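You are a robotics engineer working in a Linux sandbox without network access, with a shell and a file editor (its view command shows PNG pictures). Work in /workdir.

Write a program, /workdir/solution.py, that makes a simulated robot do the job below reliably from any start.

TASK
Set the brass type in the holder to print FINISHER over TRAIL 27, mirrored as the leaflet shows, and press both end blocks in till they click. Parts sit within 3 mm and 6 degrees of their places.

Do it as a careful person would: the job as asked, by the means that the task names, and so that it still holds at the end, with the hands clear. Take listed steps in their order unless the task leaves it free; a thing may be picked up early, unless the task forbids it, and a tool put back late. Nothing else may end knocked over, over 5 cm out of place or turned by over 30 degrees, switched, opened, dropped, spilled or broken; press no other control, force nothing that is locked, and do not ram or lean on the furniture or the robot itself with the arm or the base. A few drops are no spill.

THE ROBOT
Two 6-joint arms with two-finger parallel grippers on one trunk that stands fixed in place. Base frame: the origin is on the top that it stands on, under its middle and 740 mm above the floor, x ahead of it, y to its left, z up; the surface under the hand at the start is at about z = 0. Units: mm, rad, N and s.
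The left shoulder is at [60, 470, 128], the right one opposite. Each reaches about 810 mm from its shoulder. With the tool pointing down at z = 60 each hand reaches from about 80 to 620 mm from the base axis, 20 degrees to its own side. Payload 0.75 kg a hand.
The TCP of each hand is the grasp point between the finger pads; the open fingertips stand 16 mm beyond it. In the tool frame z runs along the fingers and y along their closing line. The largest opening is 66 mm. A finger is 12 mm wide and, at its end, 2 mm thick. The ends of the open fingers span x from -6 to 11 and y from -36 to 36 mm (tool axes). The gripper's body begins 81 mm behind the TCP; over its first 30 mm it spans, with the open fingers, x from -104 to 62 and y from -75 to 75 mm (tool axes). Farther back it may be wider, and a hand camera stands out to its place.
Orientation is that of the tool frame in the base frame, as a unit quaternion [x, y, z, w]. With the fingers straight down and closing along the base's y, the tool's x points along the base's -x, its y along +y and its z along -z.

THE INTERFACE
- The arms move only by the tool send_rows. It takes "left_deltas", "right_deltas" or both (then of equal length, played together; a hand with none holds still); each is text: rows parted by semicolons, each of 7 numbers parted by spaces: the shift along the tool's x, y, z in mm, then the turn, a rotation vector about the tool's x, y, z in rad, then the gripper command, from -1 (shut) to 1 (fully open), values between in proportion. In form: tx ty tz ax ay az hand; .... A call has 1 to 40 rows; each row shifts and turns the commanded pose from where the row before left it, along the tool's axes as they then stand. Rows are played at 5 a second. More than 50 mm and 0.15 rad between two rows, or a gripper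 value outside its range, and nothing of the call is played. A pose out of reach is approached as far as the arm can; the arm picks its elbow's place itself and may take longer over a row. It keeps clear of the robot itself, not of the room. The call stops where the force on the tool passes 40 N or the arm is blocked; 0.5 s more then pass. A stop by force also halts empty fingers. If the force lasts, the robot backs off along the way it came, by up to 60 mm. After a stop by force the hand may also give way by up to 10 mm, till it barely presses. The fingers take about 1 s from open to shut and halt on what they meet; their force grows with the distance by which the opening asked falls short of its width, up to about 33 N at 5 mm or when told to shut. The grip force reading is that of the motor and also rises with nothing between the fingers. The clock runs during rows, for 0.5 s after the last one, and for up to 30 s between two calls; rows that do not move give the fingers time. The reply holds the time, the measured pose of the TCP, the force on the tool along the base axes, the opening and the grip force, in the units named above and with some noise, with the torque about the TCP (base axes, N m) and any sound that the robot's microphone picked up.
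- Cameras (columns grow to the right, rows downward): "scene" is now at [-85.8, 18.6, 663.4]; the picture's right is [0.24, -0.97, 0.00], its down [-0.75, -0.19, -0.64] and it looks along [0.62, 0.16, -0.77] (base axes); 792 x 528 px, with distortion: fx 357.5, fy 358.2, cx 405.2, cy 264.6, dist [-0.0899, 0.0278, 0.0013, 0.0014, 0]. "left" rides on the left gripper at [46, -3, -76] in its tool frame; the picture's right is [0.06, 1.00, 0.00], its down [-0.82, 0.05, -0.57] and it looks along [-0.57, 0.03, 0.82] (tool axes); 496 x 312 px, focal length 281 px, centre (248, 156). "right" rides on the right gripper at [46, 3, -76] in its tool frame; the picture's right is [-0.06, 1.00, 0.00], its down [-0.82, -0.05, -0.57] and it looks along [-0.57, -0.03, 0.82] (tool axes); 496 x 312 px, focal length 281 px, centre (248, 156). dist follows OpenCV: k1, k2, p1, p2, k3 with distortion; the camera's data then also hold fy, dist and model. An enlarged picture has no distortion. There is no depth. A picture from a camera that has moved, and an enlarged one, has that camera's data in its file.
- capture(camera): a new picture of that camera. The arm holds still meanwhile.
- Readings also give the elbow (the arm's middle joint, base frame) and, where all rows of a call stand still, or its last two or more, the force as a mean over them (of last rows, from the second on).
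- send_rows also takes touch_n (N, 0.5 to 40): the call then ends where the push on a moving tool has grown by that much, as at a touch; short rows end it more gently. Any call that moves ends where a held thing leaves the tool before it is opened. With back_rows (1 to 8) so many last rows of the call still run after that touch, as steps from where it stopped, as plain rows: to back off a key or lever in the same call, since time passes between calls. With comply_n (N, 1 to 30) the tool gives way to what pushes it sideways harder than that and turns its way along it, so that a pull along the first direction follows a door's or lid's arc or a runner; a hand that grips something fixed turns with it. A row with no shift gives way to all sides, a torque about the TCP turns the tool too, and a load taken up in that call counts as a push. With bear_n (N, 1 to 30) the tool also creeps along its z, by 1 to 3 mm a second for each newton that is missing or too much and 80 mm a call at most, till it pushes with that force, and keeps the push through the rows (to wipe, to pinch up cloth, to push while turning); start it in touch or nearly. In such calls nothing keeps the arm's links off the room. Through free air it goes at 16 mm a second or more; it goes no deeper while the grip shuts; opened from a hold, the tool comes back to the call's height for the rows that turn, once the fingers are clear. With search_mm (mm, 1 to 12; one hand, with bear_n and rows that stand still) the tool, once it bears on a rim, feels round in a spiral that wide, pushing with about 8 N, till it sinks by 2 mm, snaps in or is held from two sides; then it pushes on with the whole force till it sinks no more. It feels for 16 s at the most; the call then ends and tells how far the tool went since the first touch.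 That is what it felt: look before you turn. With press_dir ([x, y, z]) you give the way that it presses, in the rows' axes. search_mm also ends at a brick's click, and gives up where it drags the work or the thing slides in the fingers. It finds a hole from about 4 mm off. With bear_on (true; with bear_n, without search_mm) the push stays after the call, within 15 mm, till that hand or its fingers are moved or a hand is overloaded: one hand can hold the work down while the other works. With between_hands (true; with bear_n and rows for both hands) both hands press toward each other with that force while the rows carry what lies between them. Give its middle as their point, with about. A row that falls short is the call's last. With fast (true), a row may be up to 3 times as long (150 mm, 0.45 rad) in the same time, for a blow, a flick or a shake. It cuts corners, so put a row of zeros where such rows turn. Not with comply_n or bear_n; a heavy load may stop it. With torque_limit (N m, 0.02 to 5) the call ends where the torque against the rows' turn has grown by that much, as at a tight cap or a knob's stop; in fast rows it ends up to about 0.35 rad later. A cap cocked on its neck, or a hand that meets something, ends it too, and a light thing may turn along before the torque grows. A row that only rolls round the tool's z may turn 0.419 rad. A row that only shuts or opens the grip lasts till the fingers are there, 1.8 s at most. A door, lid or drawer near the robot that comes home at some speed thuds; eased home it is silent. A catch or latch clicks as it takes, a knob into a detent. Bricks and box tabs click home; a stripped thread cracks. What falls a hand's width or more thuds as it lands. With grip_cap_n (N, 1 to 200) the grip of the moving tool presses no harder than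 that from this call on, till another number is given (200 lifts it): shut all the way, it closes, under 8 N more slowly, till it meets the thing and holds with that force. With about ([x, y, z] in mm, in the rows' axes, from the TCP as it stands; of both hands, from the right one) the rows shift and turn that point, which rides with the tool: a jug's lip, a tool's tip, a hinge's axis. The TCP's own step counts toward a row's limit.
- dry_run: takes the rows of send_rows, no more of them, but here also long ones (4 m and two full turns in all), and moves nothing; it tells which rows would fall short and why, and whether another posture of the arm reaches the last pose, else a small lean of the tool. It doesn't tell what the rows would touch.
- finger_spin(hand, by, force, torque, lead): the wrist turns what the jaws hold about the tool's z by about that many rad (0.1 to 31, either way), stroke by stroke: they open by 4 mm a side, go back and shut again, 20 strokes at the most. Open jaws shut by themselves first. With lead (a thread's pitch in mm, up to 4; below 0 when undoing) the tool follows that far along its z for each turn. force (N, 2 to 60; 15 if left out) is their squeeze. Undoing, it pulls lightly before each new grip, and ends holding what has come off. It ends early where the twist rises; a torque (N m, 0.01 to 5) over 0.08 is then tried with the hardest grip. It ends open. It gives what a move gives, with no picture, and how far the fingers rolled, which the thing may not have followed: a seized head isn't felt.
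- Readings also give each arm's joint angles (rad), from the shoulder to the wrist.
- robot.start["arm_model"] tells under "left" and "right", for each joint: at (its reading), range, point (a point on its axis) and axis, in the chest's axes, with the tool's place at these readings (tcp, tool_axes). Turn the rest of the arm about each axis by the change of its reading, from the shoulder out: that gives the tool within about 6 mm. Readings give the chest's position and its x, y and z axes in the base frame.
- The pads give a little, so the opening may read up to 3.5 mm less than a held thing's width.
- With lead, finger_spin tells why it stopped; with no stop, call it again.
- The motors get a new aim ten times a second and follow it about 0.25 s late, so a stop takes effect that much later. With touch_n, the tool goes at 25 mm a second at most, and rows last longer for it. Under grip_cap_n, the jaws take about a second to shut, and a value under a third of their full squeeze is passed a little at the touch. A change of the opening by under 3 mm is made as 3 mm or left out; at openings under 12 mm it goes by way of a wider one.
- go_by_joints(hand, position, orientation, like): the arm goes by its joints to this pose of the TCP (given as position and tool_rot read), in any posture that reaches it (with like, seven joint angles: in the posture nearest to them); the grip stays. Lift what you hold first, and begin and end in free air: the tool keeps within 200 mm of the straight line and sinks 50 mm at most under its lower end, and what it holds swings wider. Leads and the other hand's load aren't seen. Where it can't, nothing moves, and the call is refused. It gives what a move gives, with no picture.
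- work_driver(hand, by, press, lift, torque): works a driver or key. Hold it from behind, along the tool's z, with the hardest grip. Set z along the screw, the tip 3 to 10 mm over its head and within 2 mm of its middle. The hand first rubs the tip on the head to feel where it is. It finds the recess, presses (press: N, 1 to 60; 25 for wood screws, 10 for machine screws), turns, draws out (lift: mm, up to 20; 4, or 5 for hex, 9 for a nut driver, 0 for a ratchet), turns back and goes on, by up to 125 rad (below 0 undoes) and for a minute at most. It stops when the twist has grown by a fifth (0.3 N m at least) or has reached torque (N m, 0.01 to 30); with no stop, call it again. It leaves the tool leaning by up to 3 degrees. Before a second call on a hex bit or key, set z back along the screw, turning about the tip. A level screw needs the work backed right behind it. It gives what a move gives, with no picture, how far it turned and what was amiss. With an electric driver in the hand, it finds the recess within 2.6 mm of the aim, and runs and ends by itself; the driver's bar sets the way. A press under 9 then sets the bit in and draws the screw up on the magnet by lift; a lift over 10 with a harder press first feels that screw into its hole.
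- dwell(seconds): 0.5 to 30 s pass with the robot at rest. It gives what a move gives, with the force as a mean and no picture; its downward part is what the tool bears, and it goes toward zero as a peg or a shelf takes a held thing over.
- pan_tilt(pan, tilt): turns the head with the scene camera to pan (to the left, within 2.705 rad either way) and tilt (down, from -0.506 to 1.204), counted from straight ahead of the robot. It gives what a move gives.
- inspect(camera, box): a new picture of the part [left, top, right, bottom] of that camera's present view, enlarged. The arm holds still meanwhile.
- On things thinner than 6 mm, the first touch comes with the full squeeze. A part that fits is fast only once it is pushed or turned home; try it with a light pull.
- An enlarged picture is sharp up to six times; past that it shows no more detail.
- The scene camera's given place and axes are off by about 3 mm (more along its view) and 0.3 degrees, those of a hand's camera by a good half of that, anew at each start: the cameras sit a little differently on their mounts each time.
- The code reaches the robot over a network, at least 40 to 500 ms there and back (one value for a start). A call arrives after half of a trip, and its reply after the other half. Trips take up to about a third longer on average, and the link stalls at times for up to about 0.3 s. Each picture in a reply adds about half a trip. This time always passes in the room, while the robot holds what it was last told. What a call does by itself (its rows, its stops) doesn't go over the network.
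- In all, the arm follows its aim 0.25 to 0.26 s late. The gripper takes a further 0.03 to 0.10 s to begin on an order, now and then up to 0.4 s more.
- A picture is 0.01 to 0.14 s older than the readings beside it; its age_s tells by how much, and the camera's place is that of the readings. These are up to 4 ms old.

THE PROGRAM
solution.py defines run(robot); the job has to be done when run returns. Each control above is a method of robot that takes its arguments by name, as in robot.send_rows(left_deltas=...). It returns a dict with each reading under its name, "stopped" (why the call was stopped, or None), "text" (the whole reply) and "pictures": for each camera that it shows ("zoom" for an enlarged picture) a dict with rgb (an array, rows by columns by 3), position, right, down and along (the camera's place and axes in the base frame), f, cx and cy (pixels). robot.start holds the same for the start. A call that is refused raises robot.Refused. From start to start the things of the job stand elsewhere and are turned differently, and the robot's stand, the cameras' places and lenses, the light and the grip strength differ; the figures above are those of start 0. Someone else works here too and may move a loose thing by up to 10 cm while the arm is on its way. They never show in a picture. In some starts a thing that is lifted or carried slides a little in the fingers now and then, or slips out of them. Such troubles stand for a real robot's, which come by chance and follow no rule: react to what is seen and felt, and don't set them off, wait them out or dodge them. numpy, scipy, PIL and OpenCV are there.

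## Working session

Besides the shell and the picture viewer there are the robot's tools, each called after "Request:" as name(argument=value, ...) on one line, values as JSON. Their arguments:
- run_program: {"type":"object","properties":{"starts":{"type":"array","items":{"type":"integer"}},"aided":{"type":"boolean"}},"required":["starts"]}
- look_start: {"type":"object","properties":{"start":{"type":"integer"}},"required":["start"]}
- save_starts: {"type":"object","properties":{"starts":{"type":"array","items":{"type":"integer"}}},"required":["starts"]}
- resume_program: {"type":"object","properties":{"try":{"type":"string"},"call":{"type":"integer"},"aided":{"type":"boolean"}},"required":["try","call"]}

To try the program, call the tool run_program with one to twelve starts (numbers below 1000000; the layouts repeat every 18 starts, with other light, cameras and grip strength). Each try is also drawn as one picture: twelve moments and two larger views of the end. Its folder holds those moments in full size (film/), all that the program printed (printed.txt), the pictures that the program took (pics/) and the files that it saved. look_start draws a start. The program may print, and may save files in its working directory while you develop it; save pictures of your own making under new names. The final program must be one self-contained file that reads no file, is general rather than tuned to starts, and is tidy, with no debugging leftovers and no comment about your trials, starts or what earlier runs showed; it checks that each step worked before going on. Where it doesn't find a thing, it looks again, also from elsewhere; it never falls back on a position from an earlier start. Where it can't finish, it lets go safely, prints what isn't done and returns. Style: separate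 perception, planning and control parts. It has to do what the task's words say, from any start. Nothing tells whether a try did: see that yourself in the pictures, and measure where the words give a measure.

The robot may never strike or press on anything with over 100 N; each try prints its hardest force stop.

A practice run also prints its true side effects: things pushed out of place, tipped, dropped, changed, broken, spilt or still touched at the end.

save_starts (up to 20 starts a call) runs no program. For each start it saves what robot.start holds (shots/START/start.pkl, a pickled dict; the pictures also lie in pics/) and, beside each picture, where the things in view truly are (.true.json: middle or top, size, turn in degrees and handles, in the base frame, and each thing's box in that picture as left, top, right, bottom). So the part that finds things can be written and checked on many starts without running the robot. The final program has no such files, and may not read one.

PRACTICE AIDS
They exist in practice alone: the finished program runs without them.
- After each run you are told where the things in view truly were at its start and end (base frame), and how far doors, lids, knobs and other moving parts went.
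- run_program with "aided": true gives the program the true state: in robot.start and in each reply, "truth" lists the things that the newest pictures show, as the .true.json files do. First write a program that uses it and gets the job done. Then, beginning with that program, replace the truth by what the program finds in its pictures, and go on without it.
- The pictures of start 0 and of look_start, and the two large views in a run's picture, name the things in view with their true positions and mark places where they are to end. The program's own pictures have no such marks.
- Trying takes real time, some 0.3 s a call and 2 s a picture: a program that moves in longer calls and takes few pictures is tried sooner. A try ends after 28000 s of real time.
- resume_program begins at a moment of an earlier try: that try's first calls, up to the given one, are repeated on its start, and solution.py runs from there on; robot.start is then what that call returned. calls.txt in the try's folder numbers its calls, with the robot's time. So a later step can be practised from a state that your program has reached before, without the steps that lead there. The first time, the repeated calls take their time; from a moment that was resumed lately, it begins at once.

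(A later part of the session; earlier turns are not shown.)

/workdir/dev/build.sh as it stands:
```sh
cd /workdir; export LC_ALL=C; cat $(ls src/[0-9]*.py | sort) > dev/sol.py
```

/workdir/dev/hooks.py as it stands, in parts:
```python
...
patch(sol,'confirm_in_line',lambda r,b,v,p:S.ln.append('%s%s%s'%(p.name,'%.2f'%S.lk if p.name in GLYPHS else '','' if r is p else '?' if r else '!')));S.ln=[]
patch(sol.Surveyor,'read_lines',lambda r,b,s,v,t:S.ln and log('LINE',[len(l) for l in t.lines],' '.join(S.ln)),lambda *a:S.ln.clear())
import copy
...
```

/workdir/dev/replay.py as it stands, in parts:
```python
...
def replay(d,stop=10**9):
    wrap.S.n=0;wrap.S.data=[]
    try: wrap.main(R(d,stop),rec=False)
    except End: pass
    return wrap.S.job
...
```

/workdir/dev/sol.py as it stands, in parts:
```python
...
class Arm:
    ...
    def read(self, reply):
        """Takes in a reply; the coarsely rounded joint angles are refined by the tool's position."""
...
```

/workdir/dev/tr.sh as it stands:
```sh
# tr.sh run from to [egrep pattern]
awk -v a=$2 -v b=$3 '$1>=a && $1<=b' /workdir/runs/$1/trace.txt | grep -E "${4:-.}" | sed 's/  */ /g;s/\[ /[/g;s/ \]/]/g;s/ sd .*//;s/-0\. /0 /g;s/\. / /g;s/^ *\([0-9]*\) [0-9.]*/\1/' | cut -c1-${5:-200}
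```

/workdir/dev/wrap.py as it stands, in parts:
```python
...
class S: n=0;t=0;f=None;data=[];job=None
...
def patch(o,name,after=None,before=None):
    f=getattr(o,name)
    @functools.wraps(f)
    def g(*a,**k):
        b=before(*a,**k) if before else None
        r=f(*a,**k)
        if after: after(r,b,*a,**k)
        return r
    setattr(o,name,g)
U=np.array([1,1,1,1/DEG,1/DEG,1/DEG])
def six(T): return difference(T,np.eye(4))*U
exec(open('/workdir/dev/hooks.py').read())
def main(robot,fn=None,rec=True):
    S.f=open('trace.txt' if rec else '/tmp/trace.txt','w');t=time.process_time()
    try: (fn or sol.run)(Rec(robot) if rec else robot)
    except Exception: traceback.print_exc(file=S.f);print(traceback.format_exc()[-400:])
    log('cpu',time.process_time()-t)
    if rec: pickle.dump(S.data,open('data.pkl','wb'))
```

Request:
run_program(starts=[9,11,12,13,14,15,16,17])

```text
start 9: the program ran to its end; ended at 6 s after 8 calls; force stops 0; side effects: none; picture: runs/018_start9/film.png
truly, at the start (base frame, mm): letter f type middle [281.0, -44.0, 18.0], turned -72.0 degrees; letter i type middle [379.0, 467.0, 18.0], turned -91.0 degrees; letter n type middle [328.0, 423.0, 18.0], turned -91.0 degrees; letter i type middle [248.0, -102.0, 18.0], turned -72.0 degrees; letter s type middle [343.0, -71.0, 18.0], turned -72.0 degrees; letter h type middle [428.0, 421.0, 18.0], turned -91.0 degrees; letter e type middle [309.0, -130.0, 18.0], turned -72.0 degrees; letter r type middle [377.0, 377.0, 18.0], turned -91.0 degrees; letter t type middle [327.0, 378.0, 18.0], turned -91.0 degrees; letter r type middle [329.0, -29.0, 18.0], turned -72.0 degrees; letter a type middle [429.0, 466.0, 18.0], turned -91.0 degrees; letter i type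 middle [262.0, -145.0, 18.0], turned -72.0 degrees; letter l type middle [378.0, 422.0, 18.0], turned -91.0 degrees; blank space type middle [295.0, -87.0, 17.0], turned -72.0 degrees; figure two type middle [427.0, 376.0, 18.0], turned -91.0 degrees; figure seven type middle [234.0, -60.0, 18.0], turned -72.0 degrees
truly, at the end (base frame, mm): letter f type middle [281.0, -44.0, 18.0], turned -72.0 degrees; letter i type middle [379.0, 467.0, 18.0], turned -91.0 degrees; letter n type middle [328.0, 423.0, 18.0], turned -91.0 degrees; letter i type middle [248.0, -102.0, 18.0], turned -72.0 degrees; letter s type middle [343.0, -71.0, 18.0], turned -72.0 degrees; letter h type middle [428.0, 421.0, 18.0], turned -91.0 degrees; letter e type middle [309.0, -130.0, 18.0], turned -72.0 degrees; letter r type middle [377.0, 377.0, 18.0], turned -91.0 degrees; letter t type middle [327.0, 378.0, 18.0], turned -91.0 degrees; letter r type middle [329.0, -29.0, 18.0], turned -72.0 degrees; letter a type middle [429.0, 466.0, 18.0], turned -91.0 degrees; letter i type middle [262.0, -145.0, 18.0], turned -72.0 degrees; letter l type middle [378.0, 422.0, 18.0], turned -91.0 degrees; blank space type middle [295.0, -87.0, 17.0], turned -72.0 degrees; figure two type middle [427.0, 376.0, 18.0], turned -91.0 degrees; figure seven type middle [234.0, -60.0, 18.0], turned -72.0 degrees
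             ~~~~~~~~~~~~~~~~~~~~^^^^^^^^^^^^^^^^^^^^^^^^^
  File "/workdir/dev/wrap.py", line 26, in g
    r=f(*a,**k)
  File "/workdir/dev/sol.py", line 841, in survey
    self.read_lines(views[0], table, filled)
    ~~~~~~~~~~~~~~~^^^^^^^^^^^^^^^^^^^^^^^^^
  File "/workdir/dev/wrap.py", line 26, in g
    r=f(*a,**k)
TypeError: Surveyor.read_lines() takes 3 positional arguments but 4 were given

start 11: the program ran to its end; ended at 5 s after 8 calls; force stops 0; side effects: none; picture: runs/018_start11/film.png
truly, at the start (base frame, mm): letter f type middle [386.0, -44.0, 18.0], turned -86.0 degrees; letter i type middle [336.0, 440.0, 18.0], turned -78.0 degrees; letter n type middle [296.0, 386.0, 18.0], turned -78.0 degrees; letter i type middle [339.0, -92.0, 18.0], turned -86.0 degrees; letter s type middle [438.0, -85.0, 18.0], turned -86.0 degrees; letter h type middle [394.0, 406.0, 18.0], turned -78.0 degrees; letter e type middle [391.0, -134.0, 18.0], turned -86.0 degrees; letter r type middle [354.0, 352.0, 18.0], turned -78.0 degrees; letter t type middle [306.0, 342.0, 18.0], turned -78.0 degrees; letter r type middle [436.0, -40.0, 18.0], turned -86.0 degrees; letter a type middle [385.0, 450.0, 18.0], turned -78.0 degrees; letter i type middle [342.0, -137.0, 18.0], turned -86.0 degrees; letter l type middle [345.0, 396.0, 18.0], turned -78.0 degrees; blank space type middle [389.0, -89.0, 17.0], turned -86.0 degrees; figure two type middle [403.0, 362.0, 18.0], turned -78.0 degrees; figure seven type middle [336.0, -47.0, 18.0], turned -86.0 degrees
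truly, at the end (base frame, mm): letter f type middle [386.0, -44.0, 18.0], turned -86.0 degrees; letter i type middle [336.0, 440.0, 18.0], turned -78.0 degrees; letter n type middle [296.0, 386.0, 18.0], turned -78.0 degrees; letter i type middle [339.0, -92.0, 18.0], turned -86.0 degrees; letter s type middle [438.0, -85.0, 18.0], turned -86.0 degrees; letter h type middle [394.0, 406.0, 18.0], turned -78.0 degrees; letter e type middle [391.0, -134.0, 18.0], turned -86.0 degrees; letter r type middle [354.0, 352.0, 18.0], turned -78.0 degrees; letter t type middle [306.0, 342.0, 18.0], turned -78.0 degrees; letter r type middle [436.0, -40.0, 18.0], turned -86.0 degrees; letter a type middle [385.0, 450.0, 18.0], turned -78.0 degrees; letter i type middle [342.0, -137.0, 18.0], turned -86.0 degrees; letter l type middle [345.0, 396.0, 18.0], turned -78.0 degrees; blank space type middle [389.0, -89.0, 17.0], turned -86.0 degrees; figure two type middle [403.0, 362.0, 18.0], turned -78.0 degrees; figure seven type middle [336.0, -47.0, 18.0], turned -86.0 degrees
             ~~~~~~~~~~~~~~~~~~~~^^^^^^^^^^^^^^^^^^^^^^^^^
  File "/workdir/dev/wrap.py", line 26, in g
    r=f(*a,**k)
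  File "/workdir/dev/sol.py", line 841, in survey
    self.read_lines(views[0], table, filled)
    ~~~~~~~~~~~~~~~^^^^^^^^^^^^^^^^^^^^^^^^^
  File "/workdir/dev/wrap.py", line 26, in g
    r=f(*a,**k)
TypeError: Surveyor.read_lines() takes 3 positional arguments but 4 were given

start 12: the program ran to its end; ended at 8 s after 8 calls; force stops 0; side effects: none; picture: runs/018_start12/film.png
truly, at the start (base frame, mm): letter f type middle [402.0, -38.0, 18.0], turned -122.0 degrees; letter i type middle [329.0, 428.0, 18.0], turned -84.0 degrees; letter n type middle [284.0, 378.0, 18.0], turned -84.0 degrees; letter i type middle [336.0, -50.0, 18.0], turned -122.0 degrees; letter s type middle [421.0, -103.0, 18.0], turned -122.0 degrees; letter h type middle [384.0, 389.0, 18.0], turned -84.0 degrees; letter e type middle [355.0, -115.0, 18.0], turned -122.0 degrees; letter r type middle [339.0, 338.0, 18.0], turned -84.0 degrees; letter t type middle [289.0, 333.0, 18.0], turned -84.0 degrees; letter r type middle [445.0, -64.0, 18.0], turned -122.0 degrees; letter a type middle [379.0, 433.0, 18.0], turned -84.0 degrees; letter i type middle [313.0, -89.0, 18.0], turned -122.0 degrees; letter l type middle [334.0, 383.0, 18.0], turned -84.0 degrees; blank space type middle [379.0, -77.0, 17.0], turned -122.0 degrees; figure two type middle [389.0, 344.0, 18.0], turned -84.0 degrees; figure seven type middle [360.0, -12.0, 18.0], turned -122.0 degrees
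truly, at the end (base frame, mm): letter f type middle [402.0, -38.0, 18.0], turned -122.0 degrees; letter i type middle [329.0, 428.0, 18.0], turned -84.0 degrees; letter n type middle [284.0, 378.0, 18.0], turned -84.0 degrees; letter i type middle [336.0, -50.0, 18.0], turned -122.0 degrees; letter s type middle [421.0, -103.0, 18.0], turned -122.0 degrees; letter h type middle [384.0, 389.0, 18.0], turned -84.0 degrees; letter e type middle [355.0, -115.0, 18.0], turned -122.0 degrees; letter r type middle [339.0, 338.0, 18.0], turned -84.0 degrees; letter t type middle [289.0, 333.0, 18.0], turned -84.0 degrees; letter r type middle [445.0, -64.0, 18.0], turned -122.0 degrees; letter a type middle [379.0, 433.0, 18.0], turned -84.0 degrees; letter i type middle [313.0, -89.0, 18.0], turned -122.0 degrees; letter l type middle [334.0, 383.0, 18.0], turned -84.0 degrees; blank space type middle [379.0, -77.0, 17.0], turned -122.0 degrees; figure two type middle [389.0, 344.0, 18.0], turned -84.0 degrees; figure seven type middle [360.0, -12.0, 18.0], turned -122.0 degrees
             ~~~~~~~~~~~~~~~~~~~~^^^^^^^^^^^^^^^^^^^^^^^^^
  File "/workdir/dev/wrap.py", line 26, in g
    r=f(*a,**k)
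  File "/workdir/dev/sol.py", line 841, in survey
    self.read_lines(views[0], table, filled)
    ~~~~~~~~~~~~~~~^^^^^^^^^^^^^^^^^^^^^^^^^
  File "/workdir/dev/wrap.py", line 26, in g
    r=f(*a,**k)
TypeError: Surveyor.read_lines() takes 3 positional arguments but 4 were given

start 13: the program ran to its end; ended at 3 s after 8 calls; force stops 0; side effects: none; picture: runs/018_start13/film.png
truly, at the start (base frame, mm): letter f type middle [402.0, -61.0, 18.0], turned -92.0 degrees; letter i type middle [365.0, 457.0, 18.0], turned -62.0 degrees; letter n type middle [342.0, 393.0, 18.0], turned -62.0 degrees; letter i type middle [351.0, -104.0, 18.0], turned -92.0 degrees; letter s type middle [450.0, -108.0, 18.0], turned -92.0 degrees; letter h type middle [431.0, 441.0, 18.0], turned -62.0 degrees; letter e type middle [399.0, -151.0, 18.0], turned -92.0 degrees; letter r type middle [408.0, 377.0, 18.0], turned -62.0 degrees; letter t type middle [364.0, 354.0, 18.0], turned -62.0 degrees; letter r type middle [452.0, -63.0, 18.0], turned -92.0 degrees; letter a type middle [409.0, 480.0, 18.0], turned -62.0 degrees; letter i type middle [349.0, -149.0, 18.0], turned -92.0 degrees; letter l type middle [387.0, 417.0, 18.0], turned -62.0 degrees; blank space type middle [401.0, -106.0, 17.0], turned -92.0 degrees; figure two type middle [452.0, 401.0, 18.0], turned -62.0 degrees; figure seven type middle [352.0, -59.0, 18.0], turned -92.0 degrees
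truly, at the end (base frame, mm): letter f type middle [402.0, -61.0, 18.0], turned -92.0 degrees; letter i type middle [365.0, 457.0, 18.0], turned -62.0 degrees; letter n type middle [342.0, 393.0, 18.0], turned -62.0 degrees; letter i type middle [351.0, -104.0, 18.0], turned -92.0 degrees; letter s type middle [450.0, -108.0, 18.0], turned -92.0 degrees; letter h type middle [431.0, 441.0, 18.0], turned -62.0 degrees; letter e type middle [399.0, -151.0, 18.0], turned -92.0 degrees; letter r type middle [408.0, 377.0, 18.0], turned -62.0 degrees; letter t type middle [364.0, 354.0, 18.0], turned -62.0 degrees; letter r type middle [452.0, -63.0, 18.0], turned -92.0 degrees; letter a type middle [409.0, 480.0, 18.0], turned -62.0 degrees; letter i type middle [349.0, -149.0, 18.0], turned -92.0 degrees; letter l type middle [387.0, 417.0, 18.0], turned -62.0 degrees; blank space type middle [401.0, -106.0, 17.0], turned -92.0 degrees; figure two type middle [452.0, 401.0, 18.0], turned -62.0 degrees; figure seven type middle [352.0, -59.0, 18.0], turned -92.0 degrees
             ~~~~~~~~~~~~~~~~~~~~^^^^^^^^^^^^^^^^^^^^^^^^^
  File "/workdir/dev/wrap.py", line 26, in g
    r=f(*a,**k)
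  File "/workdir/dev/sol.py", line 841, in survey
    self.read_lines(views[0], table, filled)
    ~~~~~~~~~~~~~~~^^^^^^^^^^^^^^^^^^^^^^^^^
  File "/workdir/dev/wrap.py", line 26, in g
    r=f(*a,**k)
TypeError: Surveyor.read_lines() takes 3 positional arguments but 4 were given

start 14: the program ran to its end; ended at 7 s after 8 calls; force stops 0; side effects: none; picture: runs/018_start14/film.png
truly, at the start (base frame, mm): letter f type middle [455.0, -64.0, 18.0], turned -118.0 degrees; letter i type middle [305.0, 437.0, 18.0], turned -68.0 degrees; letter n type middle [275.0, 377.0, 18.0], turned -68.0 degrees; letter i type middle [390.0, -81.0, 18.0], turned -118.0 degrees; letter s type middle [478.0, -127.0, 18.0], turned -118.0 degrees; letter h type middle [368.0, 414.0, 18.0], turned -68.0 degrees; letter e type middle [413.0, -144.0, 18.0], turned -118.0 degrees; letter r type middle [338.0, 353.0, 18.0], turned -68.0 degrees; letter t type middle [292.0, 335.0, 18.0], turned -68.0 degrees; letter r type middle [499.0, -88.0, 18.0], turned -118.0 degrees; letter a type middle [351.0, 456.0, 18.0], turned -68.0 degrees; letter i type middle [369.0, -121.0, 18.0], turned -118.0 degrees; letter l type middle [321.0, 395.0, 18.0], turned -68.0 degrees; blank space type middle [434.0, -104.0, 17.0], turned -118.0 degrees; figure two type middle [385.0, 372.0, 18.0], turned -68.0 degrees; figure seven type middle [411.0, -41.0, 18.0], turned -118.0 degrees
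truly, at the end (base frame, mm): letter f type middle [455.0, -64.0, 18.0], turned -118.0 degrees; letter i type middle [305.0, 437.0, 18.0], turned -68.0 degrees; letter n type middle [275.0, 377.0, 18.0], turned -68.0 degrees; letter i type middle [390.0, -81.0, 18.0], turned -118.0 degrees; letter s type middle [478.0, -127.0, 18.0], turned -118.0 degrees; letter h type middle [368.0, 414.0, 18.0], turned -68.0 degrees; letter e type middle [413.0, -144.0, 18.0], turned -118.0 degrees; letter r type middle [338.0, 353.0, 18.0], turned -68.0 degrees; letter t type middle [292.0, 335.0, 18.0], turned -68.0 degrees; letter r type middle [499.0, -88.0, 18.0], turned -118.0 degrees; letter a type middle [351.0, 456.0, 18.0], turned -68.0 degrees; letter i type middle [369.0, -121.0, 18.0], turned -118.0 degrees; letter l type middle [321.0, 395.0, 18.0], turned -68.0 degrees; blank space type middle [434.0, -104.0, 17.0], turned -118.0 degrees; figure two type middle [385.0, 372.0, 18.0], turned -68.0 degrees; figure seven type middle [411.0, -41.0, 18.0], turned -118.0 degrees
             ~~~~~~~~~~~~~~~~~~~~^^^^^^^^^^^^^^^^^^^^^^^^^
  File "/workdir/dev/wrap.py", line 26, in g
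    r=f(*a,**k)
  File "/workdir/dev/sol.py", line 841, in survey
    self.read_lines(views[0], table, filled)
    ~~~~~~~~~~~~~~~^^^^^^^^^^^^^^^^^^^^^^^^^
  File "/workdir/dev/wrap.py", line 26, in g
    r=f(*a,**k)
TypeError: Surveyor.read_lines() takes 3 positional arguments but 4 were given

start 15: the program ran to its end; ended at 4 s after 8 calls; force stops 0; side effects: none; picture: runs/018_start15/film.png
truly, at the start (base frame, mm): letter f type middle [292.0, -57.0, 18.0], turned -57.0 degrees; letter i type middle [277.0, 468.0, 18.0], turned -75.0 degrees; letter n type middle [240.0, 412.0, 18.0], turned -75.0 degrees; letter i type middle [275.0, -122.0, 18.0], turned -57.0 degrees; letter s type middle [359.0, -68.0, 18.0], turned -57.0 degrees; letter h type middle [337.0, 438.0, 18.0], turned -75.0 degrees; letter e type middle [342.0, -133.0, 18.0], turned -57.0 degrees; letter r type middle [300.0, 382.0, 18.0], turned -75.0 degrees; letter t type middle [252.0, 368.0, 18.0], turned -75.0 degrees; letter r type middle [334.0, -30.0, 18.0], turned -57.0 degrees; letter a type middle [325.0, 481.0, 18.0], turned -75.0 degrees; letter i type middle [300.0, -160.0, 18.0], turned -57.0 degrees; letter l type middle [288.0, 425.0, 18.0], turned -75.0 degrees; blank space type middle [317.0, -95.0, 17.0], turned -57.0 degrees; figure two type middle [348.0, 395.0, 18.0], turned -75.0 degrees; figure seven type middle [251.0, -85.0, 18.0], turned -57.0 degrees
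truly, at the end (base frame, mm): letter f type middle [292.0, -57.0, 18.0], turned -57.0 degrees; letter i type middle [277.0, 468.0, 18.0], turned -75.0 degrees; letter n type middle [240.0, 412.0, 18.0], turned -75.0 degrees; letter i type middle [275.0, -122.0, 18.0], turned -57.0 degrees; letter s type middle [359.0, -68.0, 18.0], turned -57.0 degrees; letter h type middle [337.0, 438.0, 18.0], turned -75.0 degrees; letter e type middle [342.0, -133.0, 18.0], turned -57.0 degrees; letter r type middle [300.0, 382.0, 18.0], turned -75.0 degrees; letter t type middle [252.0, 368.0, 18.0], turned -75.0 degrees; letter r type middle [334.0, -30.0, 18.0], turned -57.0 degrees; letter a type middle [325.0, 481.0, 18.0], turned -75.0 degrees; letter i type middle [300.0, -160.0, 18.0], turned -57.0 degrees; letter l type middle [288.0, 425.0, 18.0], turned -75.0 degrees; blank space type middle [317.0, -95.0, 17.0], turned -57.0 degrees; figure two type middle [348.0, 395.0, 18.0], turned -75.0 degrees; figure seven type middle [251.0, -85.0, 18.0], turned -57.0 degrees
             ~~~~~~~~~~~~~~~~~~~~^^^^^^^^^^^^^^^^^^^^^^^^^
  File "/workdir/dev/wrap.py", line 26, in g
    r=f(*a,**k)
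  File "/workdir/dev/sol.py", line 841, in survey
    self.read_lines(views[0], table, filled)
    ~~~~~~~~~~~~~~~^^^^^^^^^^^^^^^^^^^^^^^^^
  File "/workdir/dev/wrap.py", line 26, in g
    r=f(*a,**k)
TypeError: Surveyor.read_lines() takes 3 positional arguments but 4 were given

start 16: the program ran to its end; ended at 5 s after 8 calls; force stops 0; side effects: none; picture: runs/018_start16/film.png
truly, at the start (base frame, mm): letter f type middle [141.0, -179.0, 18.0], turned -110.0 degrees; letter i type middle [210.0, 292.0, 18.0], turned -85.0 degrees; letter n type middle [164.0, 243.0, 18.0], turned -85.0 degrees; letter i type middle [78.0, -204.0, 18.0], turned -110.0 degrees; letter s type middle [172.0, -238.0, 18.0], turned -110.0 degrees; letter h type middle [263.0, 251.0, 18.0], turned -85.0 degrees; letter e type middle [110.0, -263.0, 18.0], turned -110.0 degrees; letter r type middle [217.0, 202.0, 18.0], turned -85.0 degrees; letter t type middle [167.0, 198.0, 18.0], turned -85.0 degrees; letter r type middle [188.0, -196.0, 18.0], turned -110.0 degrees; letter a type middle [259.0, 296.0, 18.0], turned -85.0 degrees; letter i type middle [63.0, -246.0, 18.0], turned -110.0 degrees; letter l type middle [213.0, 247.0, 18.0], turned -85.0 degrees; blank space type middle [125.0, -221.0, 17.0], turned -110.0 degrees; figure two type middle [267.0, 206.0, 18.0], turned -85.0 degrees; figure seven type middle [94.0, -162.0, 18.0], turned -110.0 degrees
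truly, at the end (base frame, mm): letter f type middle [141.0, -179.0, 18.0], turned -110.0 degrees; letter i type middle [210.0, 292.0, 18.0], turned -85.0 degrees; letter n type middle [164.0, 243.0, 18.0], turned -85.0 degrees; letter i type middle [78.0, -204.0, 18.0], turned -110.0 degrees; letter s type middle [172.0, -238.0, 18.0], turned -110.0 degrees; letter h type middle [263.0, 251.0, 18.0], turned -85.0 degrees; letter e type middle [110.0, -263.0, 18.0], turned -110.0 degrees; letter r type middle [217.0, 202.0, 18.0], turned -85.0 degrees; letter t type middle [167.0, 198.0, 18.0], turned -85.0 degrees; letter r type middle [188.0, -196.0, 18.0], turned -110.0 degrees; letter a type middle [259.0, 296.0, 18.0], turned -85.0 degrees; letter i type middle [63.0, -246.0, 18.0], turned -110.0 degrees; letter l type middle [213.0, 247.0, 18.0], turned -85.0 degrees; blank space type middle [125.0, -221.0, 17.0], turned -110.0 degrees; figure two type middle [267.0, 206.0, 18.0], turned -85.0 degrees; figure seven type middle [94.0, -162.0, 18.0], turned -110.0 degrees
             ~~~~~~~~~~~~~~~~~~~~^^^^^^^^^^^^^^^^^^^^^^^^^
  File "/workdir/dev/wrap.py", line 26, in g
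    r=f(*a,**k)
  File "/workdir/dev/sol.py", line 841, in survey
    self.read_lines(views[0], table, filled)
    ~~~~~~~~~~~~~~~^^^^^^^^^^^^^^^^^^^^^^^^^
  File "/workdir/dev/wrap.py", line 26, in g
    r=f(*a,**k)
TypeError: Surveyor.read_lines() takes 3 positional arguments but 4 were given

start 17: the program ran to its end; ended at 8 s after 8 calls; force stops 0; side effects: none; picture: runs/018_start17/film.png
truly, at the start (base frame, mm): letter f type middle [385.0, -37.0, 18.0], turned -76.0 degrees; letter i type middle [380.0, 379.0, 18.0], turned -69.0 degrees; letter n type middle [350.0, 319.0, 18.0], turned -69.0 degrees; letter i type middle [348.0, -93.0, 18.0], turned -76.0 degrees; letter s type middle [444.0, -68.0, 18.0], turned -76.0 degrees; letter h type middle [443.0, 355.0, 18.0], turned -69.0 degrees; letter e type middle [407.0, -124.0, 18.0], turned -76.0 degrees; letter r type middle [413.0, 295.0, 18.0], turned -69.0 degrees; letter t type middle [366.0, 277.0, 18.0], turned -69.0 degrees; letter r type middle [433.0, -25.0, 18.0], turned -76.0 degrees; letter a type middle [427.0, 397.0, 18.0], turned -69.0 degrees; letter i type middle [359.0, -137.0, 18.0], turned -76.0 degrees; letter l type middle [397.0, 337.0, 18.0], turned -69.0 degrees; blank space type middle [396.0, -81.0, 17.0], turned -76.0 degrees; figure two type middle [459.0, 313.0, 18.0], turned -69.0 degrees; figure seven type middle [336.0, -50.0, 18.0], turned -76.0 degrees
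truly, at the end (base frame, mm): letter f type middle [385.0, -37.0, 18.0], turned -76.0 degrees; letter i type middle [380.0, 379.0, 18.0], turned -69.0 degrees; letter n type middle [350.0, 319.0, 18.0], turned -69.0 degrees; letter i type middle [348.0, -93.0, 18.0], turned -76.0 degrees; letter s type middle [444.0, -68.0, 18.0], turned -76.0 degrees; letter h type middle [443.0, 355.0, 18.0], turned -69.0 degrees; letter e type middle [407.0, -124.0, 18.0], turned -76.0 degrees; letter r type middle [413.0, 295.0, 18.0], turned -69.0 degrees; letter t type middle [366.0, 277.0, 18.0], turned -69.0 degrees; letter r type middle [433.0, -25.0, 18.0], turned -76.0 degrees; letter a type middle [427.0, 397.0, 18.0], turned -69.0 degrees; letter i type middle [359.0, -137.0, 18.0], turned -76.0 degrees; letter l type middle [397.0, 337.0, 18.0], turned -69.0 degrees; blank space type middle [396.0, -81.0, 17.0], turned -76.0 degrees; figure two type middle [459.0, 313.0, 18.0], turned -69.0 degrees; figure seven type middle [336.0, -50.0, 18.0], turned -76.0 degrees
             ~~~~~~~~~~~~~~~~~~~~^^^^^^^^^^^^^^^^^^^^^^^^^
  File "/workdir/dev/wrap.py", line 26, in g
    r=f(*a,**k)
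  File "/workdir/dev/sol.py", line 841, in survey
    self.read_lines(views[0], table, filled)
    ~~~~~~~~~~~~~~~^^^^^^^^^^^^^^^^^^^^^^^^^
  File "/workdir/dev/wrap.py", line 26, in g
    r=f(*a,**k)
TypeError: Surveyor.read_lines() takes 3 positional arguments but 4 were given
```

```bash
cd /workdir/dev; python3 - <<'E'
s=open('wrap.py').read()
s=s.replace("    setattr(o,name,g)","    setattr(o,name,staticmethod(g) if isinstance(vars(o).get(name),staticmethod) else g)").replace("print(traceback.format_exc()[-400:])","print(traceback.format_exc()[-100:])")
open('wrap.py','w').write(s)
s=open('hooks.py').read().replace("lambda r,b,s,v,t:S.ln","lambda r,b,v,t,f:S.ln");open('hooks.py','w').write(s)
E
cat > smoke.sh <<'E'
# smoke.sh run ncalls
cd /workdir/dev; sh build.sh; python3 -c "import replay;replay.replay('$1',$2)"; grep -cE . /tmp/trace.txt; grep -E 'SETBACK|Error|LINE' /tmp/trace.txt | head -${3:-6} | cut -c1-200; tail -1 /tmp/trace.txt | cut -c1-100
E
sh smoke.sh 017_start0 330; rm -rf ../runs/018*
```

```text
Setback: the left arm was stopped in row 6 (left hand): the held thing left the tool.
482
 296    0.0 SETBACK the left arm was stopped in row 6 (left hand): the held thing left the tool
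 302    0.0 LINE [8, 2] F0.95? I0.91? N0.94? I0.91? S0.91? H0.93? E0.94? R0.93? T0.96? R0.95?
 330    0.0    offset [-3.9 -0.   1.6]
```

Request:
run_program(starts=[9,11,12,13,14,15,16,17])

```text
start 9: the program ran to its end; ended at 1020 s after 587 calls; force stops 0; side effects: none; picture: runs/019_start9/film.png
truly, at the start (base frame, mm): letter f type middle [281.0, -44.0, 18.0], turned -72.0 degrees; letter i type middle [379.0, 467.0, 18.0], turned -91.0 degrees; letter n type middle [328.0, 423.0, 18.0], turned -91.0 degrees; letter i type middle [248.0, -102.0, 18.0], turned -72.0 degrees; letter s type middle [343.0, -71.0, 18.0], turned -72.0 degrees; letter h type middle [428.0, 421.0, 18.0], turned -91.0 degrees; letter e type middle [309.0, -130.0, 18.0], turned -72.0 degrees; letter r type middle [377.0, 377.0, 18.0], turned -91.0 degrees; letter t type middle [327.0, 378.0, 18.0], turned -91.0 degrees; letter r type middle [329.0, -29.0, 18.0], turned -72.0 degrees; letter a type middle [429.0, 466.0, 18.0], turned -91.0 degrees; letter i type middle [262.0, -145.0, 18.0], turned -72.0 degrees; letter l type middle [378.0, 422.0, 18.0], turned -91.0 degrees; blank space type middle [295.0, -87.0, 17.0], turned -72.0 degrees; figure two type middle [427.0, 376.0, 18.0], turned -91.0 degrees; figure seven type middle [234.0, -60.0, 18.0], turned -72.0 degrees
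truly, at the end (base frame, mm): letter f type middle [407.0, 107.0, 34.0], turned -90.0 degrees; letter i type middle [407.0, 152.0, 34.0], turned -90.0 degrees; letter n type middle [407.0, 137.0, 34.0], turned -90.0 degrees; letter i type middle [407.0, 122.0, 34.0], turned -90.0 degrees; letter s type middle [407.0, 167.0, 34.0], turned -90.0 degrees; letter h type middle [407.0, 182.0, 34.0], turned -90.0 degrees; letter e type middle [407.0, 197.0, 34.0], turned -90.0 degrees; letter r type middle [407.0, 212.0, 34.0], turned -90.0 degrees; letter t type middle [353.0, 107.0, 34.0], turned -90.0 degrees; letter r type middle [353.0, 122.0, 34.0], turned -90.0 degrees; letter a type middle [353.0, 137.0, 34.0], turned -90.0 degrees; letter i type middle [353.0, 152.0, 34.0], turned -90.0 degrees; letter l type middle [353.0, 167.0, 34.0], turned -90.0 degrees; blank space type middle [353.0, 182.0, 33.0], turned -90.0 degrees; figure two type middle [353.0, 197.0, 34.0], turned -90.0 degrees; figure seven type middle [353.0, 212.0, 34.0], turned -90.0 degrees
Setback: the right arm was stopped in row 6 (right hand): the held thing left the tool.
Both lines are set and both end blocks have clicked.

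start 11: the program ran to its end; ended at 1162 s after 728 calls; force stops 0; side effects: none; picture: runs/019_start11/film.png
truly, at the start (base frame, mm): letter f type middle [386.0, -44.0, 18.0], turned -86.0 degrees; letter i type middle [336.0, 440.0, 18.0], turned -78.0 degrees; letter n type middle [296.0, 386.0, 18.0], turned -78.0 degrees; letter i type middle [339.0, -92.0, 18.0], turned -86.0 degrees; letter s type middle [438.0, -85.0, 18.0], turned -86.0 degrees; letter h type middle [394.0, 406.0, 18.0], turned -78.0 degrees; letter e type middle [391.0, -134.0, 18.0], turned -86.0 degrees; letter r type middle [354.0, 352.0, 18.0], turned -78.0 degrees; letter t type middle [306.0, 342.0, 18.0], turned -78.0 degrees; letter r type middle [436.0, -40.0, 18.0], turned -86.0 degrees; letter a type middle [385.0, 450.0, 18.0], turned -78.0 degrees; letter i type middle [342.0, -137.0, 18.0], turned -86.0 degrees; letter l type middle [345.0, 396.0, 18.0], turned -78.0 degrees; blank space type middle [389.0, -89.0, 17.0], turned -86.0 degrees; figure two type middle [403.0, 362.0, 18.0], turned -78.0 degrees; figure seven type middle [336.0, -47.0, 18.0], turned -86.0 degrees
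truly, at the end (base frame, mm): letter f type middle [407.0, 107.0, 34.0], turned -90.0 degrees; letter i type middle [407.0, 152.0, 34.0], turned -90.0 degrees; letter n type middle [407.0, 137.0, 34.0], turned 90.0 degrees; letter i type middle [407.0, 122.0, 34.0], turned -90.0 degrees; letter s type middle [407.0, 167.0, 34.0], turned -90.0 degrees; letter h type middle [407.0, 182.0, 34.0], turned -90.0 degrees; letter e type middle [407.0, 197.0, 34.0], turned -90.0 degrees; letter r type middle [407.0, 212.0, 34.0], turned -90.0 degrees; letter t type middle [353.0, 107.0, 34.0], turned -90.0 degrees; letter r type middle [353.0, 122.0, 34.0], turned -90.0 degrees; letter a type middle [353.0, 137.0, 34.0], turned -90.0 degrees; letter i type middle [353.0, 152.0, 34.0], turned -90.0 degrees; letter l type middle [353.0, 167.0, 34.0], turned -90.0 degrees; blank space type middle [353.0, 182.0, 33.0], turned -90.0 degrees; figure two type middle [353.0, 197.0, 34.0], turned -90.0 degrees; figure seven type middle [353.0, 212.0, 34.0], turned -90.0 degrees
Setback: the right arm was stopped in row 7 (right hand): the held thing left the tool.
Setback: the left arm was stopped in row 11 (left hand): the held thing left the tool.
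Both lines are set and both end blocks have clicked.

start 12: the program ran to its end; ended at 1121 s after 620 calls; force stops 0; side effects: none; picture: runs/019_start12/film.png
truly, at the start (base frame, mm): letter f type middle [402.0, -38.0, 18.0], turned -122.0 degrees; letter i type middle [329.0, 428.0, 18.0], turned -84.0 degrees; letter n type middle [284.0, 378.0, 18.0], turned -84.0 degrees; letter i type middle [336.0, -50.0, 18.0], turned -122.0 degrees; letter s type middle [421.0, -103.0, 18.0], turned -122.0 degrees; letter h type middle [384.0, 389.0, 18.0], turned -84.0 degrees; letter e type middle [355.0, -115.0, 18.0], turned -122.0 degrees; letter r type middle [339.0, 338.0, 18.0], turned -84.0 degrees; letter t type middle [289.0, 333.0, 18.0], turned -84.0 degrees; letter r type middle [445.0, -64.0, 18.0], turned -122.0 degrees; letter a type middle [379.0, 433.0, 18.0], turned -84.0 degrees; letter i type middle [313.0, -89.0, 18.0], turned -122.0 degrees; letter l type middle [334.0, 383.0, 18.0], turned -84.0 degrees; blank space type middle [379.0, -77.0, 17.0], turned -122.0 degrees; figure two type middle [389.0, 344.0, 18.0], turned -84.0 degrees; figure seven type middle [360.0, -12.0, 18.0], turned -122.0 degrees
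truly, at the end (base frame, mm): letter f type middle [407.0, 107.0, 34.0], turned -90.0 degrees; letter i type middle [353.0, 152.0, 34.0], turned -90.0 degrees; letter n type middle [407.0, 137.0, 34.0], turned -90.0 degrees; letter i type middle [407.0, 122.0, 34.0], turned -90.0 degrees; letter s type middle [407.0, 167.0, 34.0], turned -90.0 degrees; letter h type middle [407.0, 182.0, 34.0], turned -90.0 degrees; letter e type middle [407.0, 197.0, 34.0], turned -90.0 degrees; letter r type middle [407.0, 212.0, 34.0], turned -90.0 degrees; letter t type middle [353.0, 107.0, 34.0], turned -90.0 degrees; letter r type middle [353.0, 122.0, 34.0], turned -90.0 degrees; letter a type middle [353.0, 137.0, 34.0], turned -90.0 degrees; letter i type middle [407.0, 152.0, 34.0], turned -90.0 degrees; letter l type middle [353.0, 167.0, 34.0], turned -90.0 degrees; blank space type middle [353.0, 182.0, 33.0], turned -90.0 degrees; figure two type middle [353.0, 197.0, 34.0], turned -90.0 degrees; figure seven type middle [353.0, 212.0, 34.0], turned -90.0 degrees
Both lines are set and both end blocks have clicked.

start 13: the program ran to its end; ended at 873 s after 575 calls; force stops 0; side effects: none; picture: runs/019_start13/film.png
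truly, at the start (base frame, mm): letter f type middle [402.0, -61.0, 18.0], turned -92.0 degrees; letter i type middle [365.0, 457.0, 18.0], turned -62.0 degrees; letter n type middle [342.0, 393.0, 18.0], turned -62.0 degrees; letter i type middle [351.0, -104.0, 18.0], turned -92.0 degrees; letter s type middle [450.0, -108.0, 18.0], turned -92.0 degrees; letter h type middle [431.0, 441.0, 18.0], turned -62.0 degrees; letter e type middle [399.0, -151.0, 18.0], turned -92.0 degrees; letter r type middle [408.0, 377.0, 18.0], turned -62.0 degrees; letter t type middle [364.0, 354.0, 18.0], turned -62.0 degrees; letter r type middle [452.0, -63.0, 18.0], turned -92.0 degrees; letter a type middle [409.0, 480.0, 18.0], turned -62.0 degrees; letter i type middle [349.0, -149.0, 18.0], turned -92.0 degrees; letter l type middle [387.0, 417.0, 18.0], turned -62.0 degrees; blank space type middle [401.0, -106.0, 17.0], turned -92.0 degrees; figure two type middle [452.0, 401.0, 18.0], turned -62.0 degrees; figure seven type middle [352.0, -59.0, 18.0], turned -92.0 degrees
truly, at the end (base frame, mm): letter f type middle [407.0, 107.0, 34.0], turned -90.0 degrees; letter i type middle [353.0, 152.0, 34.0], turned -90.0 degrees; letter n type middle [407.0, 137.0, 34.0], turned -90.0 degrees; letter i type middle [407.0, 122.0, 34.0], turned -90.0 degrees; letter s type middle [407.0, 167.0, 34.0], turned -90.0 degrees; letter h type middle [407.0, 182.0, 34.0], turned -90.0 degrees; letter e type middle [407.0, 197.0, 34.0], turned -90.0 degrees; letter r type middle [407.0, 213.0, 34.0], turned -90.0 degrees; letter t type middle [353.0, 107.0, 34.0], turned -90.0 degrees; letter r type middle [353.0, 122.0, 34.0], turned -90.0 degrees; letter a type middle [353.0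, 137.0, 34.0], turned -90.0 degrees; letter i type middle [407.0, 152.0, 34.0], turned -90.0 degrees; letter l type middle [353.0, 167.0, 34.0], turned -90.0 degrees; blank space type middle [353.0, 182.0, 33.0], turned -90.0 degrees; figure two type middle [353.0, 197.0, 34.0], turned -90.0 degrees; figure seven type middle [353.0, 212.0, 34.0], turned -90.0 degrees
Both lines are set and both end blocks have clicked.

start 14: the program ran to its end; ended at 1211 s after 672 calls; force stops 0; side effects: none; picture: runs/019_start14/film.png
truly, at the start (base frame, mm): letter f type middle [455.0, -64.0, 18.0], turned -118.0 degrees; letter i type middle [305.0, 437.0, 18.0], turned -68.0 degrees; letter n type middle [275.0, 377.0, 18.0], turned -68.0 degrees; letter i type middle [390.0, -81.0, 18.0], turned -118.0 degrees; letter s type middle [478.0, -127.0, 18.0], turned -118.0 degrees; letter h type middle [368.0, 414.0, 18.0], turned -68.0 degrees; letter e type middle [413.0, -144.0, 18.0], turned -118.0 degrees; letter r type middle [338.0, 353.0, 18.0], turned -68.0 degrees; letter t type middle [292.0, 335.0, 18.0], turned -68.0 degrees; letter r type middle [499.0, -88.0, 18.0], turned -118.0 degrees; letter a type middle [351.0, 456.0, 18.0], turned -68.0 degrees; letter i type middle [369.0, -121.0, 18.0], turned -118.0 degrees; letter l type middle [321.0, 395.0, 18.0], turned -68.0 degrees; blank space type middle [434.0, -104.0, 17.0], turned -118.0 degrees; figure two type middle [385.0, 372.0, 18.0], turned -68.0 degrees; figure seven type middle [411.0, -41.0, 18.0], turned -118.0 degrees
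truly, at the end (base frame, mm): letter f type middle [407.0, 107.0, 34.0], turned -90.0 degrees; letter i type middle [353.0, 152.0, 34.0], turned -90.0 degrees; letter n type middle [407.0, 137.0, 34.0], turned -90.0 degrees; letter i type middle [407.0, 152.0, 34.0], turned -90.0 degrees; letter s type middle [407.0, 167.0, 34.0], turned -90.0 degrees; letter h type middle [407.0, 182.0, 34.0], turned -90.0 degrees; letter e type middle [407.0, 197.0, 34.0], turned -90.0 degrees; letter r type middle [407.0, 212.0, 34.0], turned -90.0 degrees; letter t type middle [353.0, 107.0, 34.0], turned -90.0 degrees; letter r type middle [353.0, 122.0, 34.0], turned -90.0 degrees; letter a type middle [353.0, 137.0, 34.0], turned -90.0 degrees; letter i type middle [407.0, 122.0, 34.0], turned -90.0 degrees; letter l type middle [353.0, 167.0, 34.0], turned -90.0 degrees; blank space type middle [353.0, 182.0, 33.0], turned -90.0 degrees; figure two type middle [353.0, 197.0, 34.0], turned -90.0 degrees; figure seven type middle [353.0, 212.0, 34.0], turned -90.0 degrees
Setback: the I is not where it was.
Setback: something is in the right hand's way.
Both lines are set and both end blocks have clicked.

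start 15: the program ran to its end; ended at 1035 s after 549 calls; force stops 0; side effects: none; picture: runs/019_start15/film.png
truly, at the start (base frame, mm): letter f type middle [292.0, -57.0, 18.0], turned -57.0 degrees; letter i type middle [277.0, 468.0, 18.0], turned -75.0 degrees; letter n type middle [240.0, 412.0, 18.0], turned -75.0 degrees; letter i type middle [275.0, -122.0, 18.0], turned -57.0 degrees; letter s type middle [359.0, -68.0, 18.0], turned -57.0 degrees; letter h type middle [337.0, 438.0, 18.0], turned -75.0 degrees; letter e type middle [342.0, -133.0, 18.0], turned -57.0 degrees; letter r type middle [300.0, 382.0, 18.0], turned -75.0 degrees; letter t type middle [252.0, 368.0, 18.0], turned -75.0 degrees; letter r type middle [334.0, -30.0, 18.0], turned -57.0 degrees; letter a type middle [325.0, 481.0, 18.0], turned -75.0 degrees; letter i type middle [300.0, -160.0, 18.0], turned -57.0 degrees; letter l type middle [288.0, 425.0, 18.0], turned -75.0 degrees; blank space type middle [317.0, -95.0, 17.0], turned -57.0 degrees; figure two type middle [348.0, 395.0, 18.0], turned -75.0 degrees; figure seven type middle [251.0, -85.0, 18.0], turned -57.0 degrees
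truly, at the end (base frame, mm): letter f type middle [407.0, 107.0, 34.0], turned -90.0 degrees; letter i type middle [277.0, 468.0, 18.0], turned -75.0 degrees; letter n type middle [240.0, 412.0, 18.0], turned -75.0 degrees; letter i type middle [407.0, 122.0, 34.0], turned -90.0 degrees; letter s type middle [359.0, -68.0, 18.0], turned -57.0 degrees; letter h type middle [337.0, 438.0, 18.0], turned -75.0 degrees; letter e type middle [342.0, -133.0, 18.0], turned -57.0 degrees; letter r type middle [300.0, 382.0, 18.0], turned -75.0 degrees; letter t type middle [252.0, 368.0, 18.0], turned -75.0 degrees; letter r type middle [334.0, -30.0, 18.0], turned -57.0 degrees; letter a type middle [325.0, 481.0, 18.0], turned -75.0 degrees; letter i type middle [300.0, -160.0, 18.0], turned -57.0 degrees; letter l type middle [288.0, 425.0, 18.0], turned -75.0 degrees; blank space type middle [317.0, -95.0, 17.0], turned -57.0 degrees; figure two type middle [348.0, 395.0, 18.0], turned -75.0 degrees; figure seven type middle [251.0, -85.0, 18.0], turned -57.0 degrees
Setback: the N is not where it was.
Setback: the N is not where it was.
Setback: the N is not where it was.
Setback: the N is not where it was.
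Setback: the N is not where it was.
Setback: the N is not where it was.
Setback: the N is not where it was.
Setback: the N is not where it was.
Setback: the N is not where it was.
Setback: the N is not where it was.
Setback: the N is not where it was.
Setback: the N is not where it was.
Setback: the N is not where it was.
Setback: the N is not where it was.
Setback: the N is not where it was.
Setback: the N is not where it was.
Setback: the N is not where it was.
Not done: "NISHER" of the line "FINISHER" is not set; the end block of the line "FINISHER" is not clicked in; "TRAIL 27" of the line "TRAIL 27" is not set; the end block of the line "TRAIL 27" is not clicked in.

start 16: the program ran to its end; ended at 391 s after 251 calls; force stops 0; side effects: none; picture: runs/019_start16/film.png
truly, at the start (base frame, mm): letter f type middle [141.0, -179.0, 18.0], turned -110.0 degrees; letter i type middle [210.0, 292.0, 18.0], turned -85.0 degrees; letter n type middle [164.0, 243.0, 18.0], turned -85.0 degrees; letter i type middle [78.0, -204.0, 18.0], turned -110.0 degrees; letter s type middle [172.0, -238.0, 18.0], turned -110.0 degrees; letter h type middle [263.0, 251.0, 18.0], turned -85.0 degrees; letter e type middle [110.0, -263.0, 18.0], turned -110.0 degrees; letter r type middle [217.0, 202.0, 18.0], turned -85.0 degrees; letter t type middle [167.0, 198.0, 18.0], turned -85.0 degrees; letter r type middle [188.0, -196.0, 18.0], turned -110.0 degrees; letter a type middle [259.0, 296.0, 18.0], turned -85.0 degrees; letter i type middle [63.0, -246.0, 18.0], turned -110.0 degrees; letter l type middle [213.0, 247.0, 18.0], turned -85.0 degrees; blank space type middle [125.0, -221.0, 17.0], turned -110.0 degrees; figure two type middle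 [267.0, 206.0, 18.0], turned -85.0 degrees; figure seven type middle [94.0, -162.0, 18.0], turned -110.0 degrees
truly, at the end (base frame, mm): letter f type middle [257.0, -43.0, 34.0], turned -90.0 degrees; letter i type middle [257.0, 2.0, 34.0], turned -90.0 degrees; letter n type middle [257.0, -13.0, 34.0], turned -90.0 degrees; letter i type middle [257.0, -28.0, 34.0], turned -90.0 degrees; letter s type middle [257.0, 17.0, 34.0], turned -90.0 degrees; letter h type middle [257.0, 33.0, 34.0], turned -90.0 degrees; letter e type middle [135.0, -27.0, 12.0], turned -90.0 degrees; letter r type middle [217.0, 202.0, 18.0], turned -85.0 degrees; letter t type middle [167.0, 198.0, 18.0], turned -85.0 degrees; letter r type middle [188.0, -196.0, 18.0], turned -110.0 degrees; letter a type middle [259.0, 296.0, 18.0], turned -85.0 degrees; letter i type middle [63.0, -247.0, 18.0], turned -110.0 degrees; letter l type middle [213.0, 247.0, 18.0], turned -85.0 degrees; blank space type middle [110.0, -195.0, 17.0], turned -111.0 degrees; figure two type middle [267.0, 206.0, 18.0], turned -85.0 degrees; figure seven type middle [94.0, -162.0, 18.0], turned -110.0 degrees
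Setback: the right arm cannot reach its goal.
Setback: the right arm cannot reach its goal.
Setback: the right arm cannot reach its goal.
Setback: the right arm cannot reach its goal.
Setback: the right arm cannot reach its goal.
Setback: the right arm cannot reach its goal.
Setback: the right arm cannot reach its goal.
Setback: the right arm cannot reach its goal.
Setback: the right arm cannot reach its goal.
Setback: the right arm cannot reach its goal.
Setback: the right arm cannot reach its goal.
Setback: the right arm cannot reach its goal.
Setback: the right arm cannot reach its goal.
Setback: the right arm cannot reach its goal.
Setback: the right arm cannot reach its goal.
Setback: the right arm cannot reach its goal.
Setback: the right arm cannot reach its goal.
The hands could not be taken clear: the right arm cannot reach its goal.
Not done: "ER" of the line "FINISHER" is not set; the end block of the line "FINISHER" is not clicked in; "TRAIL 27" of the line "TRAIL 27" is not set; the end block of the line "TRAIL 27" is not clicked in.

start 17: the program ran to its end; ended at 1214 s after 647 calls; force stops 0; side effects: none; picture: runs/019_start17/film.png
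truly, at the start (base frame, mm): letter f type middle [385.0, -37.0, 18.0], turned -76.0 degrees; letter i type middle [380.0, 379.0, 18.0], turned -69.0 degrees; letter n type middle [350.0, 319.0, 18.0], turned -69.0 degrees; letter i type middle [348.0, -93.0, 18.0], turned -76.0 degrees; letter s type middle [444.0, -68.0, 18.0], turned -76.0 degrees; letter h type middle [443.0, 355.0, 18.0], turned -69.0 degrees; letter e type middle [407.0, -124.0, 18.0], turned -76.0 degrees; letter r type middle [413.0, 295.0, 18.0], turned -69.0 degrees; letter t type middle [366.0, 277.0, 18.0], turned -69.0 degrees; letter r type middle [433.0, -25.0, 18.0], turned -76.0 degrees; letter a type middle [427.0, 397.0, 18.0], turned -69.0 degrees; letter i type middle [359.0, -137.0, 18.0], turned -76.0 degrees; letter l type middle [397.0, 337.0, 18.0], turned -69.0 degrees; blank space type middle [396.0, -81.0, 17.0], turned -76.0 degrees; figure two type middle [459.0, 313.0, 18.0], turned -69.0 degrees; figure seven type middle [336.0, -50.0, 18.0], turned -76.0 degrees
truly, at the end (base frame, mm): letter f type middle [357.0, 57.0, 34.0], turned -90.0 degrees; letter i type middle [303.0, 102.0, 34.0], turned -90.0 degrees; letter n type middle [357.0, 87.0, 34.0], turned -90.0 degrees; letter i type middle [357.0, 72.0, 34.0], turned -90.0 degrees; letter s type middle [357.0, 117.0, 34.0], turned -90.0 degrees; letter h type middle [357.0, 132.0, 34.0], turned -90.0 degrees; letter e type middle [357.0, 147.0, 34.0], turned -90.0 degrees; letter r type middle [357.0, 162.0, 34.0], turned -90.0 degrees; letter t type middle [303.0, 57.0, 34.0], turned -90.0 degrees; letter r type middle [303.0, 72.0, 34.0], turned -90.0 degrees; letter a type middle [303.0, 87.0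, 34.0], turned -90.0 degrees; letter i type middle [357.0, 102.0, 34.0], turned -90.0 degrees; letter l type middle [303.0, 117.0, 34.0], turned -90.0 degrees; blank space type middle [303.0, 132.0, 33.0], turned -90.0 degrees; figure two type middle [303.0, 147.0, 34.0], turned -90.0 degrees; figure seven type middle [303.0, 162.0, 34.0], turned -90.0 degrees
Setback: the right arm was stopped in row 7 (right hand): the held thing left the tool.
Both lines are set and both end blocks have clicked.
```

```bash
cd /workdir/dev; sh tr.sh 019_start15 0 125 'TAKE|SETB|FALLEN|STAND|confirm .N' 130 | tail -12; echo; n=$(grep -m1 SETBACK ../runs/019_start16/trace.txt | awk '{print $1}'); sh tr.sh 019_start16 $((n-20)) $n 'TAKE|glide|touch|PUT|SET_|grip' 130; echo;  sh tr.sh 019_start14 0 999 'SETB|FALLEN|STAND' 130; sh tr.sh 019_start11 0 999 'SETB|FALLEN|STAND|TAKE.*N' 130
```

```text
15 TAKE left 'F' [291.7 -58.8 16.5] up [0 0 1.] -> [407.2 106.2 20.] up [0 0 1.] pitch -10/-10 36.0 final
44 TAKE right 'I' [274.6 -123.9 16.5] up [0 0 1.] -> [180 0 0.] up [0 0 1.] pitch 0/-0 36.0 
62 TAKE left 'I' [178.9 1 10.5] up [0 0 1.] -> [407.2 121.2 20.] up [0 0 1.] pitch 0/0 36.0 final
85 TAKE left 'N' [238.9 410.6 16.5] up [0 0 1.] -> [281.8 240 1.7] up [0 0.2 1.] pitch -40/-30 31.0 
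87 confirm 'N' [0 -0.6 -0.1 0 0 -0.] s0.96 l0.85
90 confirm 'N' None s0.99 l0.64
90 SETBACK the N is not where it was
111 STANDING N [238.9 410.6 16.5] 105
111 TAKE left 'N' [238.9 410.6 16.5] up [0 0 1.] -> [281.8 240 1.7] up [0 0.2 1.] pitch -40/-30 31.0 
114 confirm 'N' [0 -0.7 -0.2 0 0 0.1] s0.98 l0.84
123 confirm 'N' None s0.99 l0.65
123 SETBACK the N is not where it was

231 touch l [262.9 34.3 30.7] miss [1.1 0.3 0 0.4 0.3 0.1] F23
233 grip 30.0 w 29.9 f 0.1
234 glide l [263.3 35.7 68.] miss [-0.6 0.4 -2 -0.2 -0.1 0.] F9
236 glide l [300 540.1 200.] miss [0 -0.1 -2 -0.4 -0.1 0.1] F12
237 TAKE right 'E' [115.3 -261.2 16.5] up [0 0 1.] -> [140 -20 0.] up [0 0 1.] pitch 20/20 36.0 
238 glide r [121.6 -243.6 68.] miss [-0.7 0.3 0.5 -0.1 -0.2 0.] F12
240 glide r [116.7 -254.7 34.8] miss [0.1 0.6 0.6 0.2 0 0.1] F7
242 glide r [114.5 -260.4 18.9] miss [-0.3 0.1 0.6 -0.1 0 -0.2] F8
243 grip 0.0 w 19.0 f 32.1
244 glide r [114.3 -260.7 68.] miss [-0.4 0.7 0.5 -0.1 0.1 -0.2] F11
245 PUT_DOWN right 
246 glide r [139.9 -21.4 68.] miss [-1.9 0.2 1.3 -0.1 0 0.3] F30
248 glide r [139.9 -21.4 18.4] miss [-0.1 -0.5 -0.1 -0.2 0 0.1] F8
250 touch r [139.9 -21.5 10.4] miss [0 -0.2 0 -0.2 -0.1 0.1] F8
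251 grip 36.0 w 36.0 f 0.0

81 SETBACK the I is not where it was
103 STANDING I [141.4 26.9 10.5] 84
561 SETBACK something is in the right hand's way
574 STANDING 7 [413.4 -36.3 16.5] -118
29 SETBACK the right arm was stopped in row 7 (right hand): the held thing left the tool
48 STANDING F [359.3 -38.1 16.5] -85
140 TAKE left 'N' [299.5 383.6 16.5] up [0 0 1.] -> [280 260 0.] up [0 0 1.] pitch -10/-10 31.0 
149 SETBACK the left arm was stopped in row 11 (left hand): the held thing left the tool
171 FALLEN 5 1.05 (None, [319.8, 280.9, 10.3], [0.86, 0.51, 0.0])
171 TAKE left None [319.8 280.9 10.3] up [0.9 0.5 0.] -> [290.5 160 7.5] up [1 0 0.] pitch -1/30 37.0 
207 FALLEN 5 1.11 (None, [281.2, 162.7, 5.2], [1.0, 0.01, -0.02])
207 TAKE left None [281.2 162.7 5.2] up [1 0 -0.] -> [280 176.4 2.6] up [0.3 0 0.9] pitch -41/30 36.0 
265 STANDING N [281.1 174.1 10.5] 91
265 TAKE left 'N' [281.1 174.1 10.5] up [0 0 1.] -> [411.9 135.6 20.] up [0 0 1.] pitch 0/0 36.0 final
```

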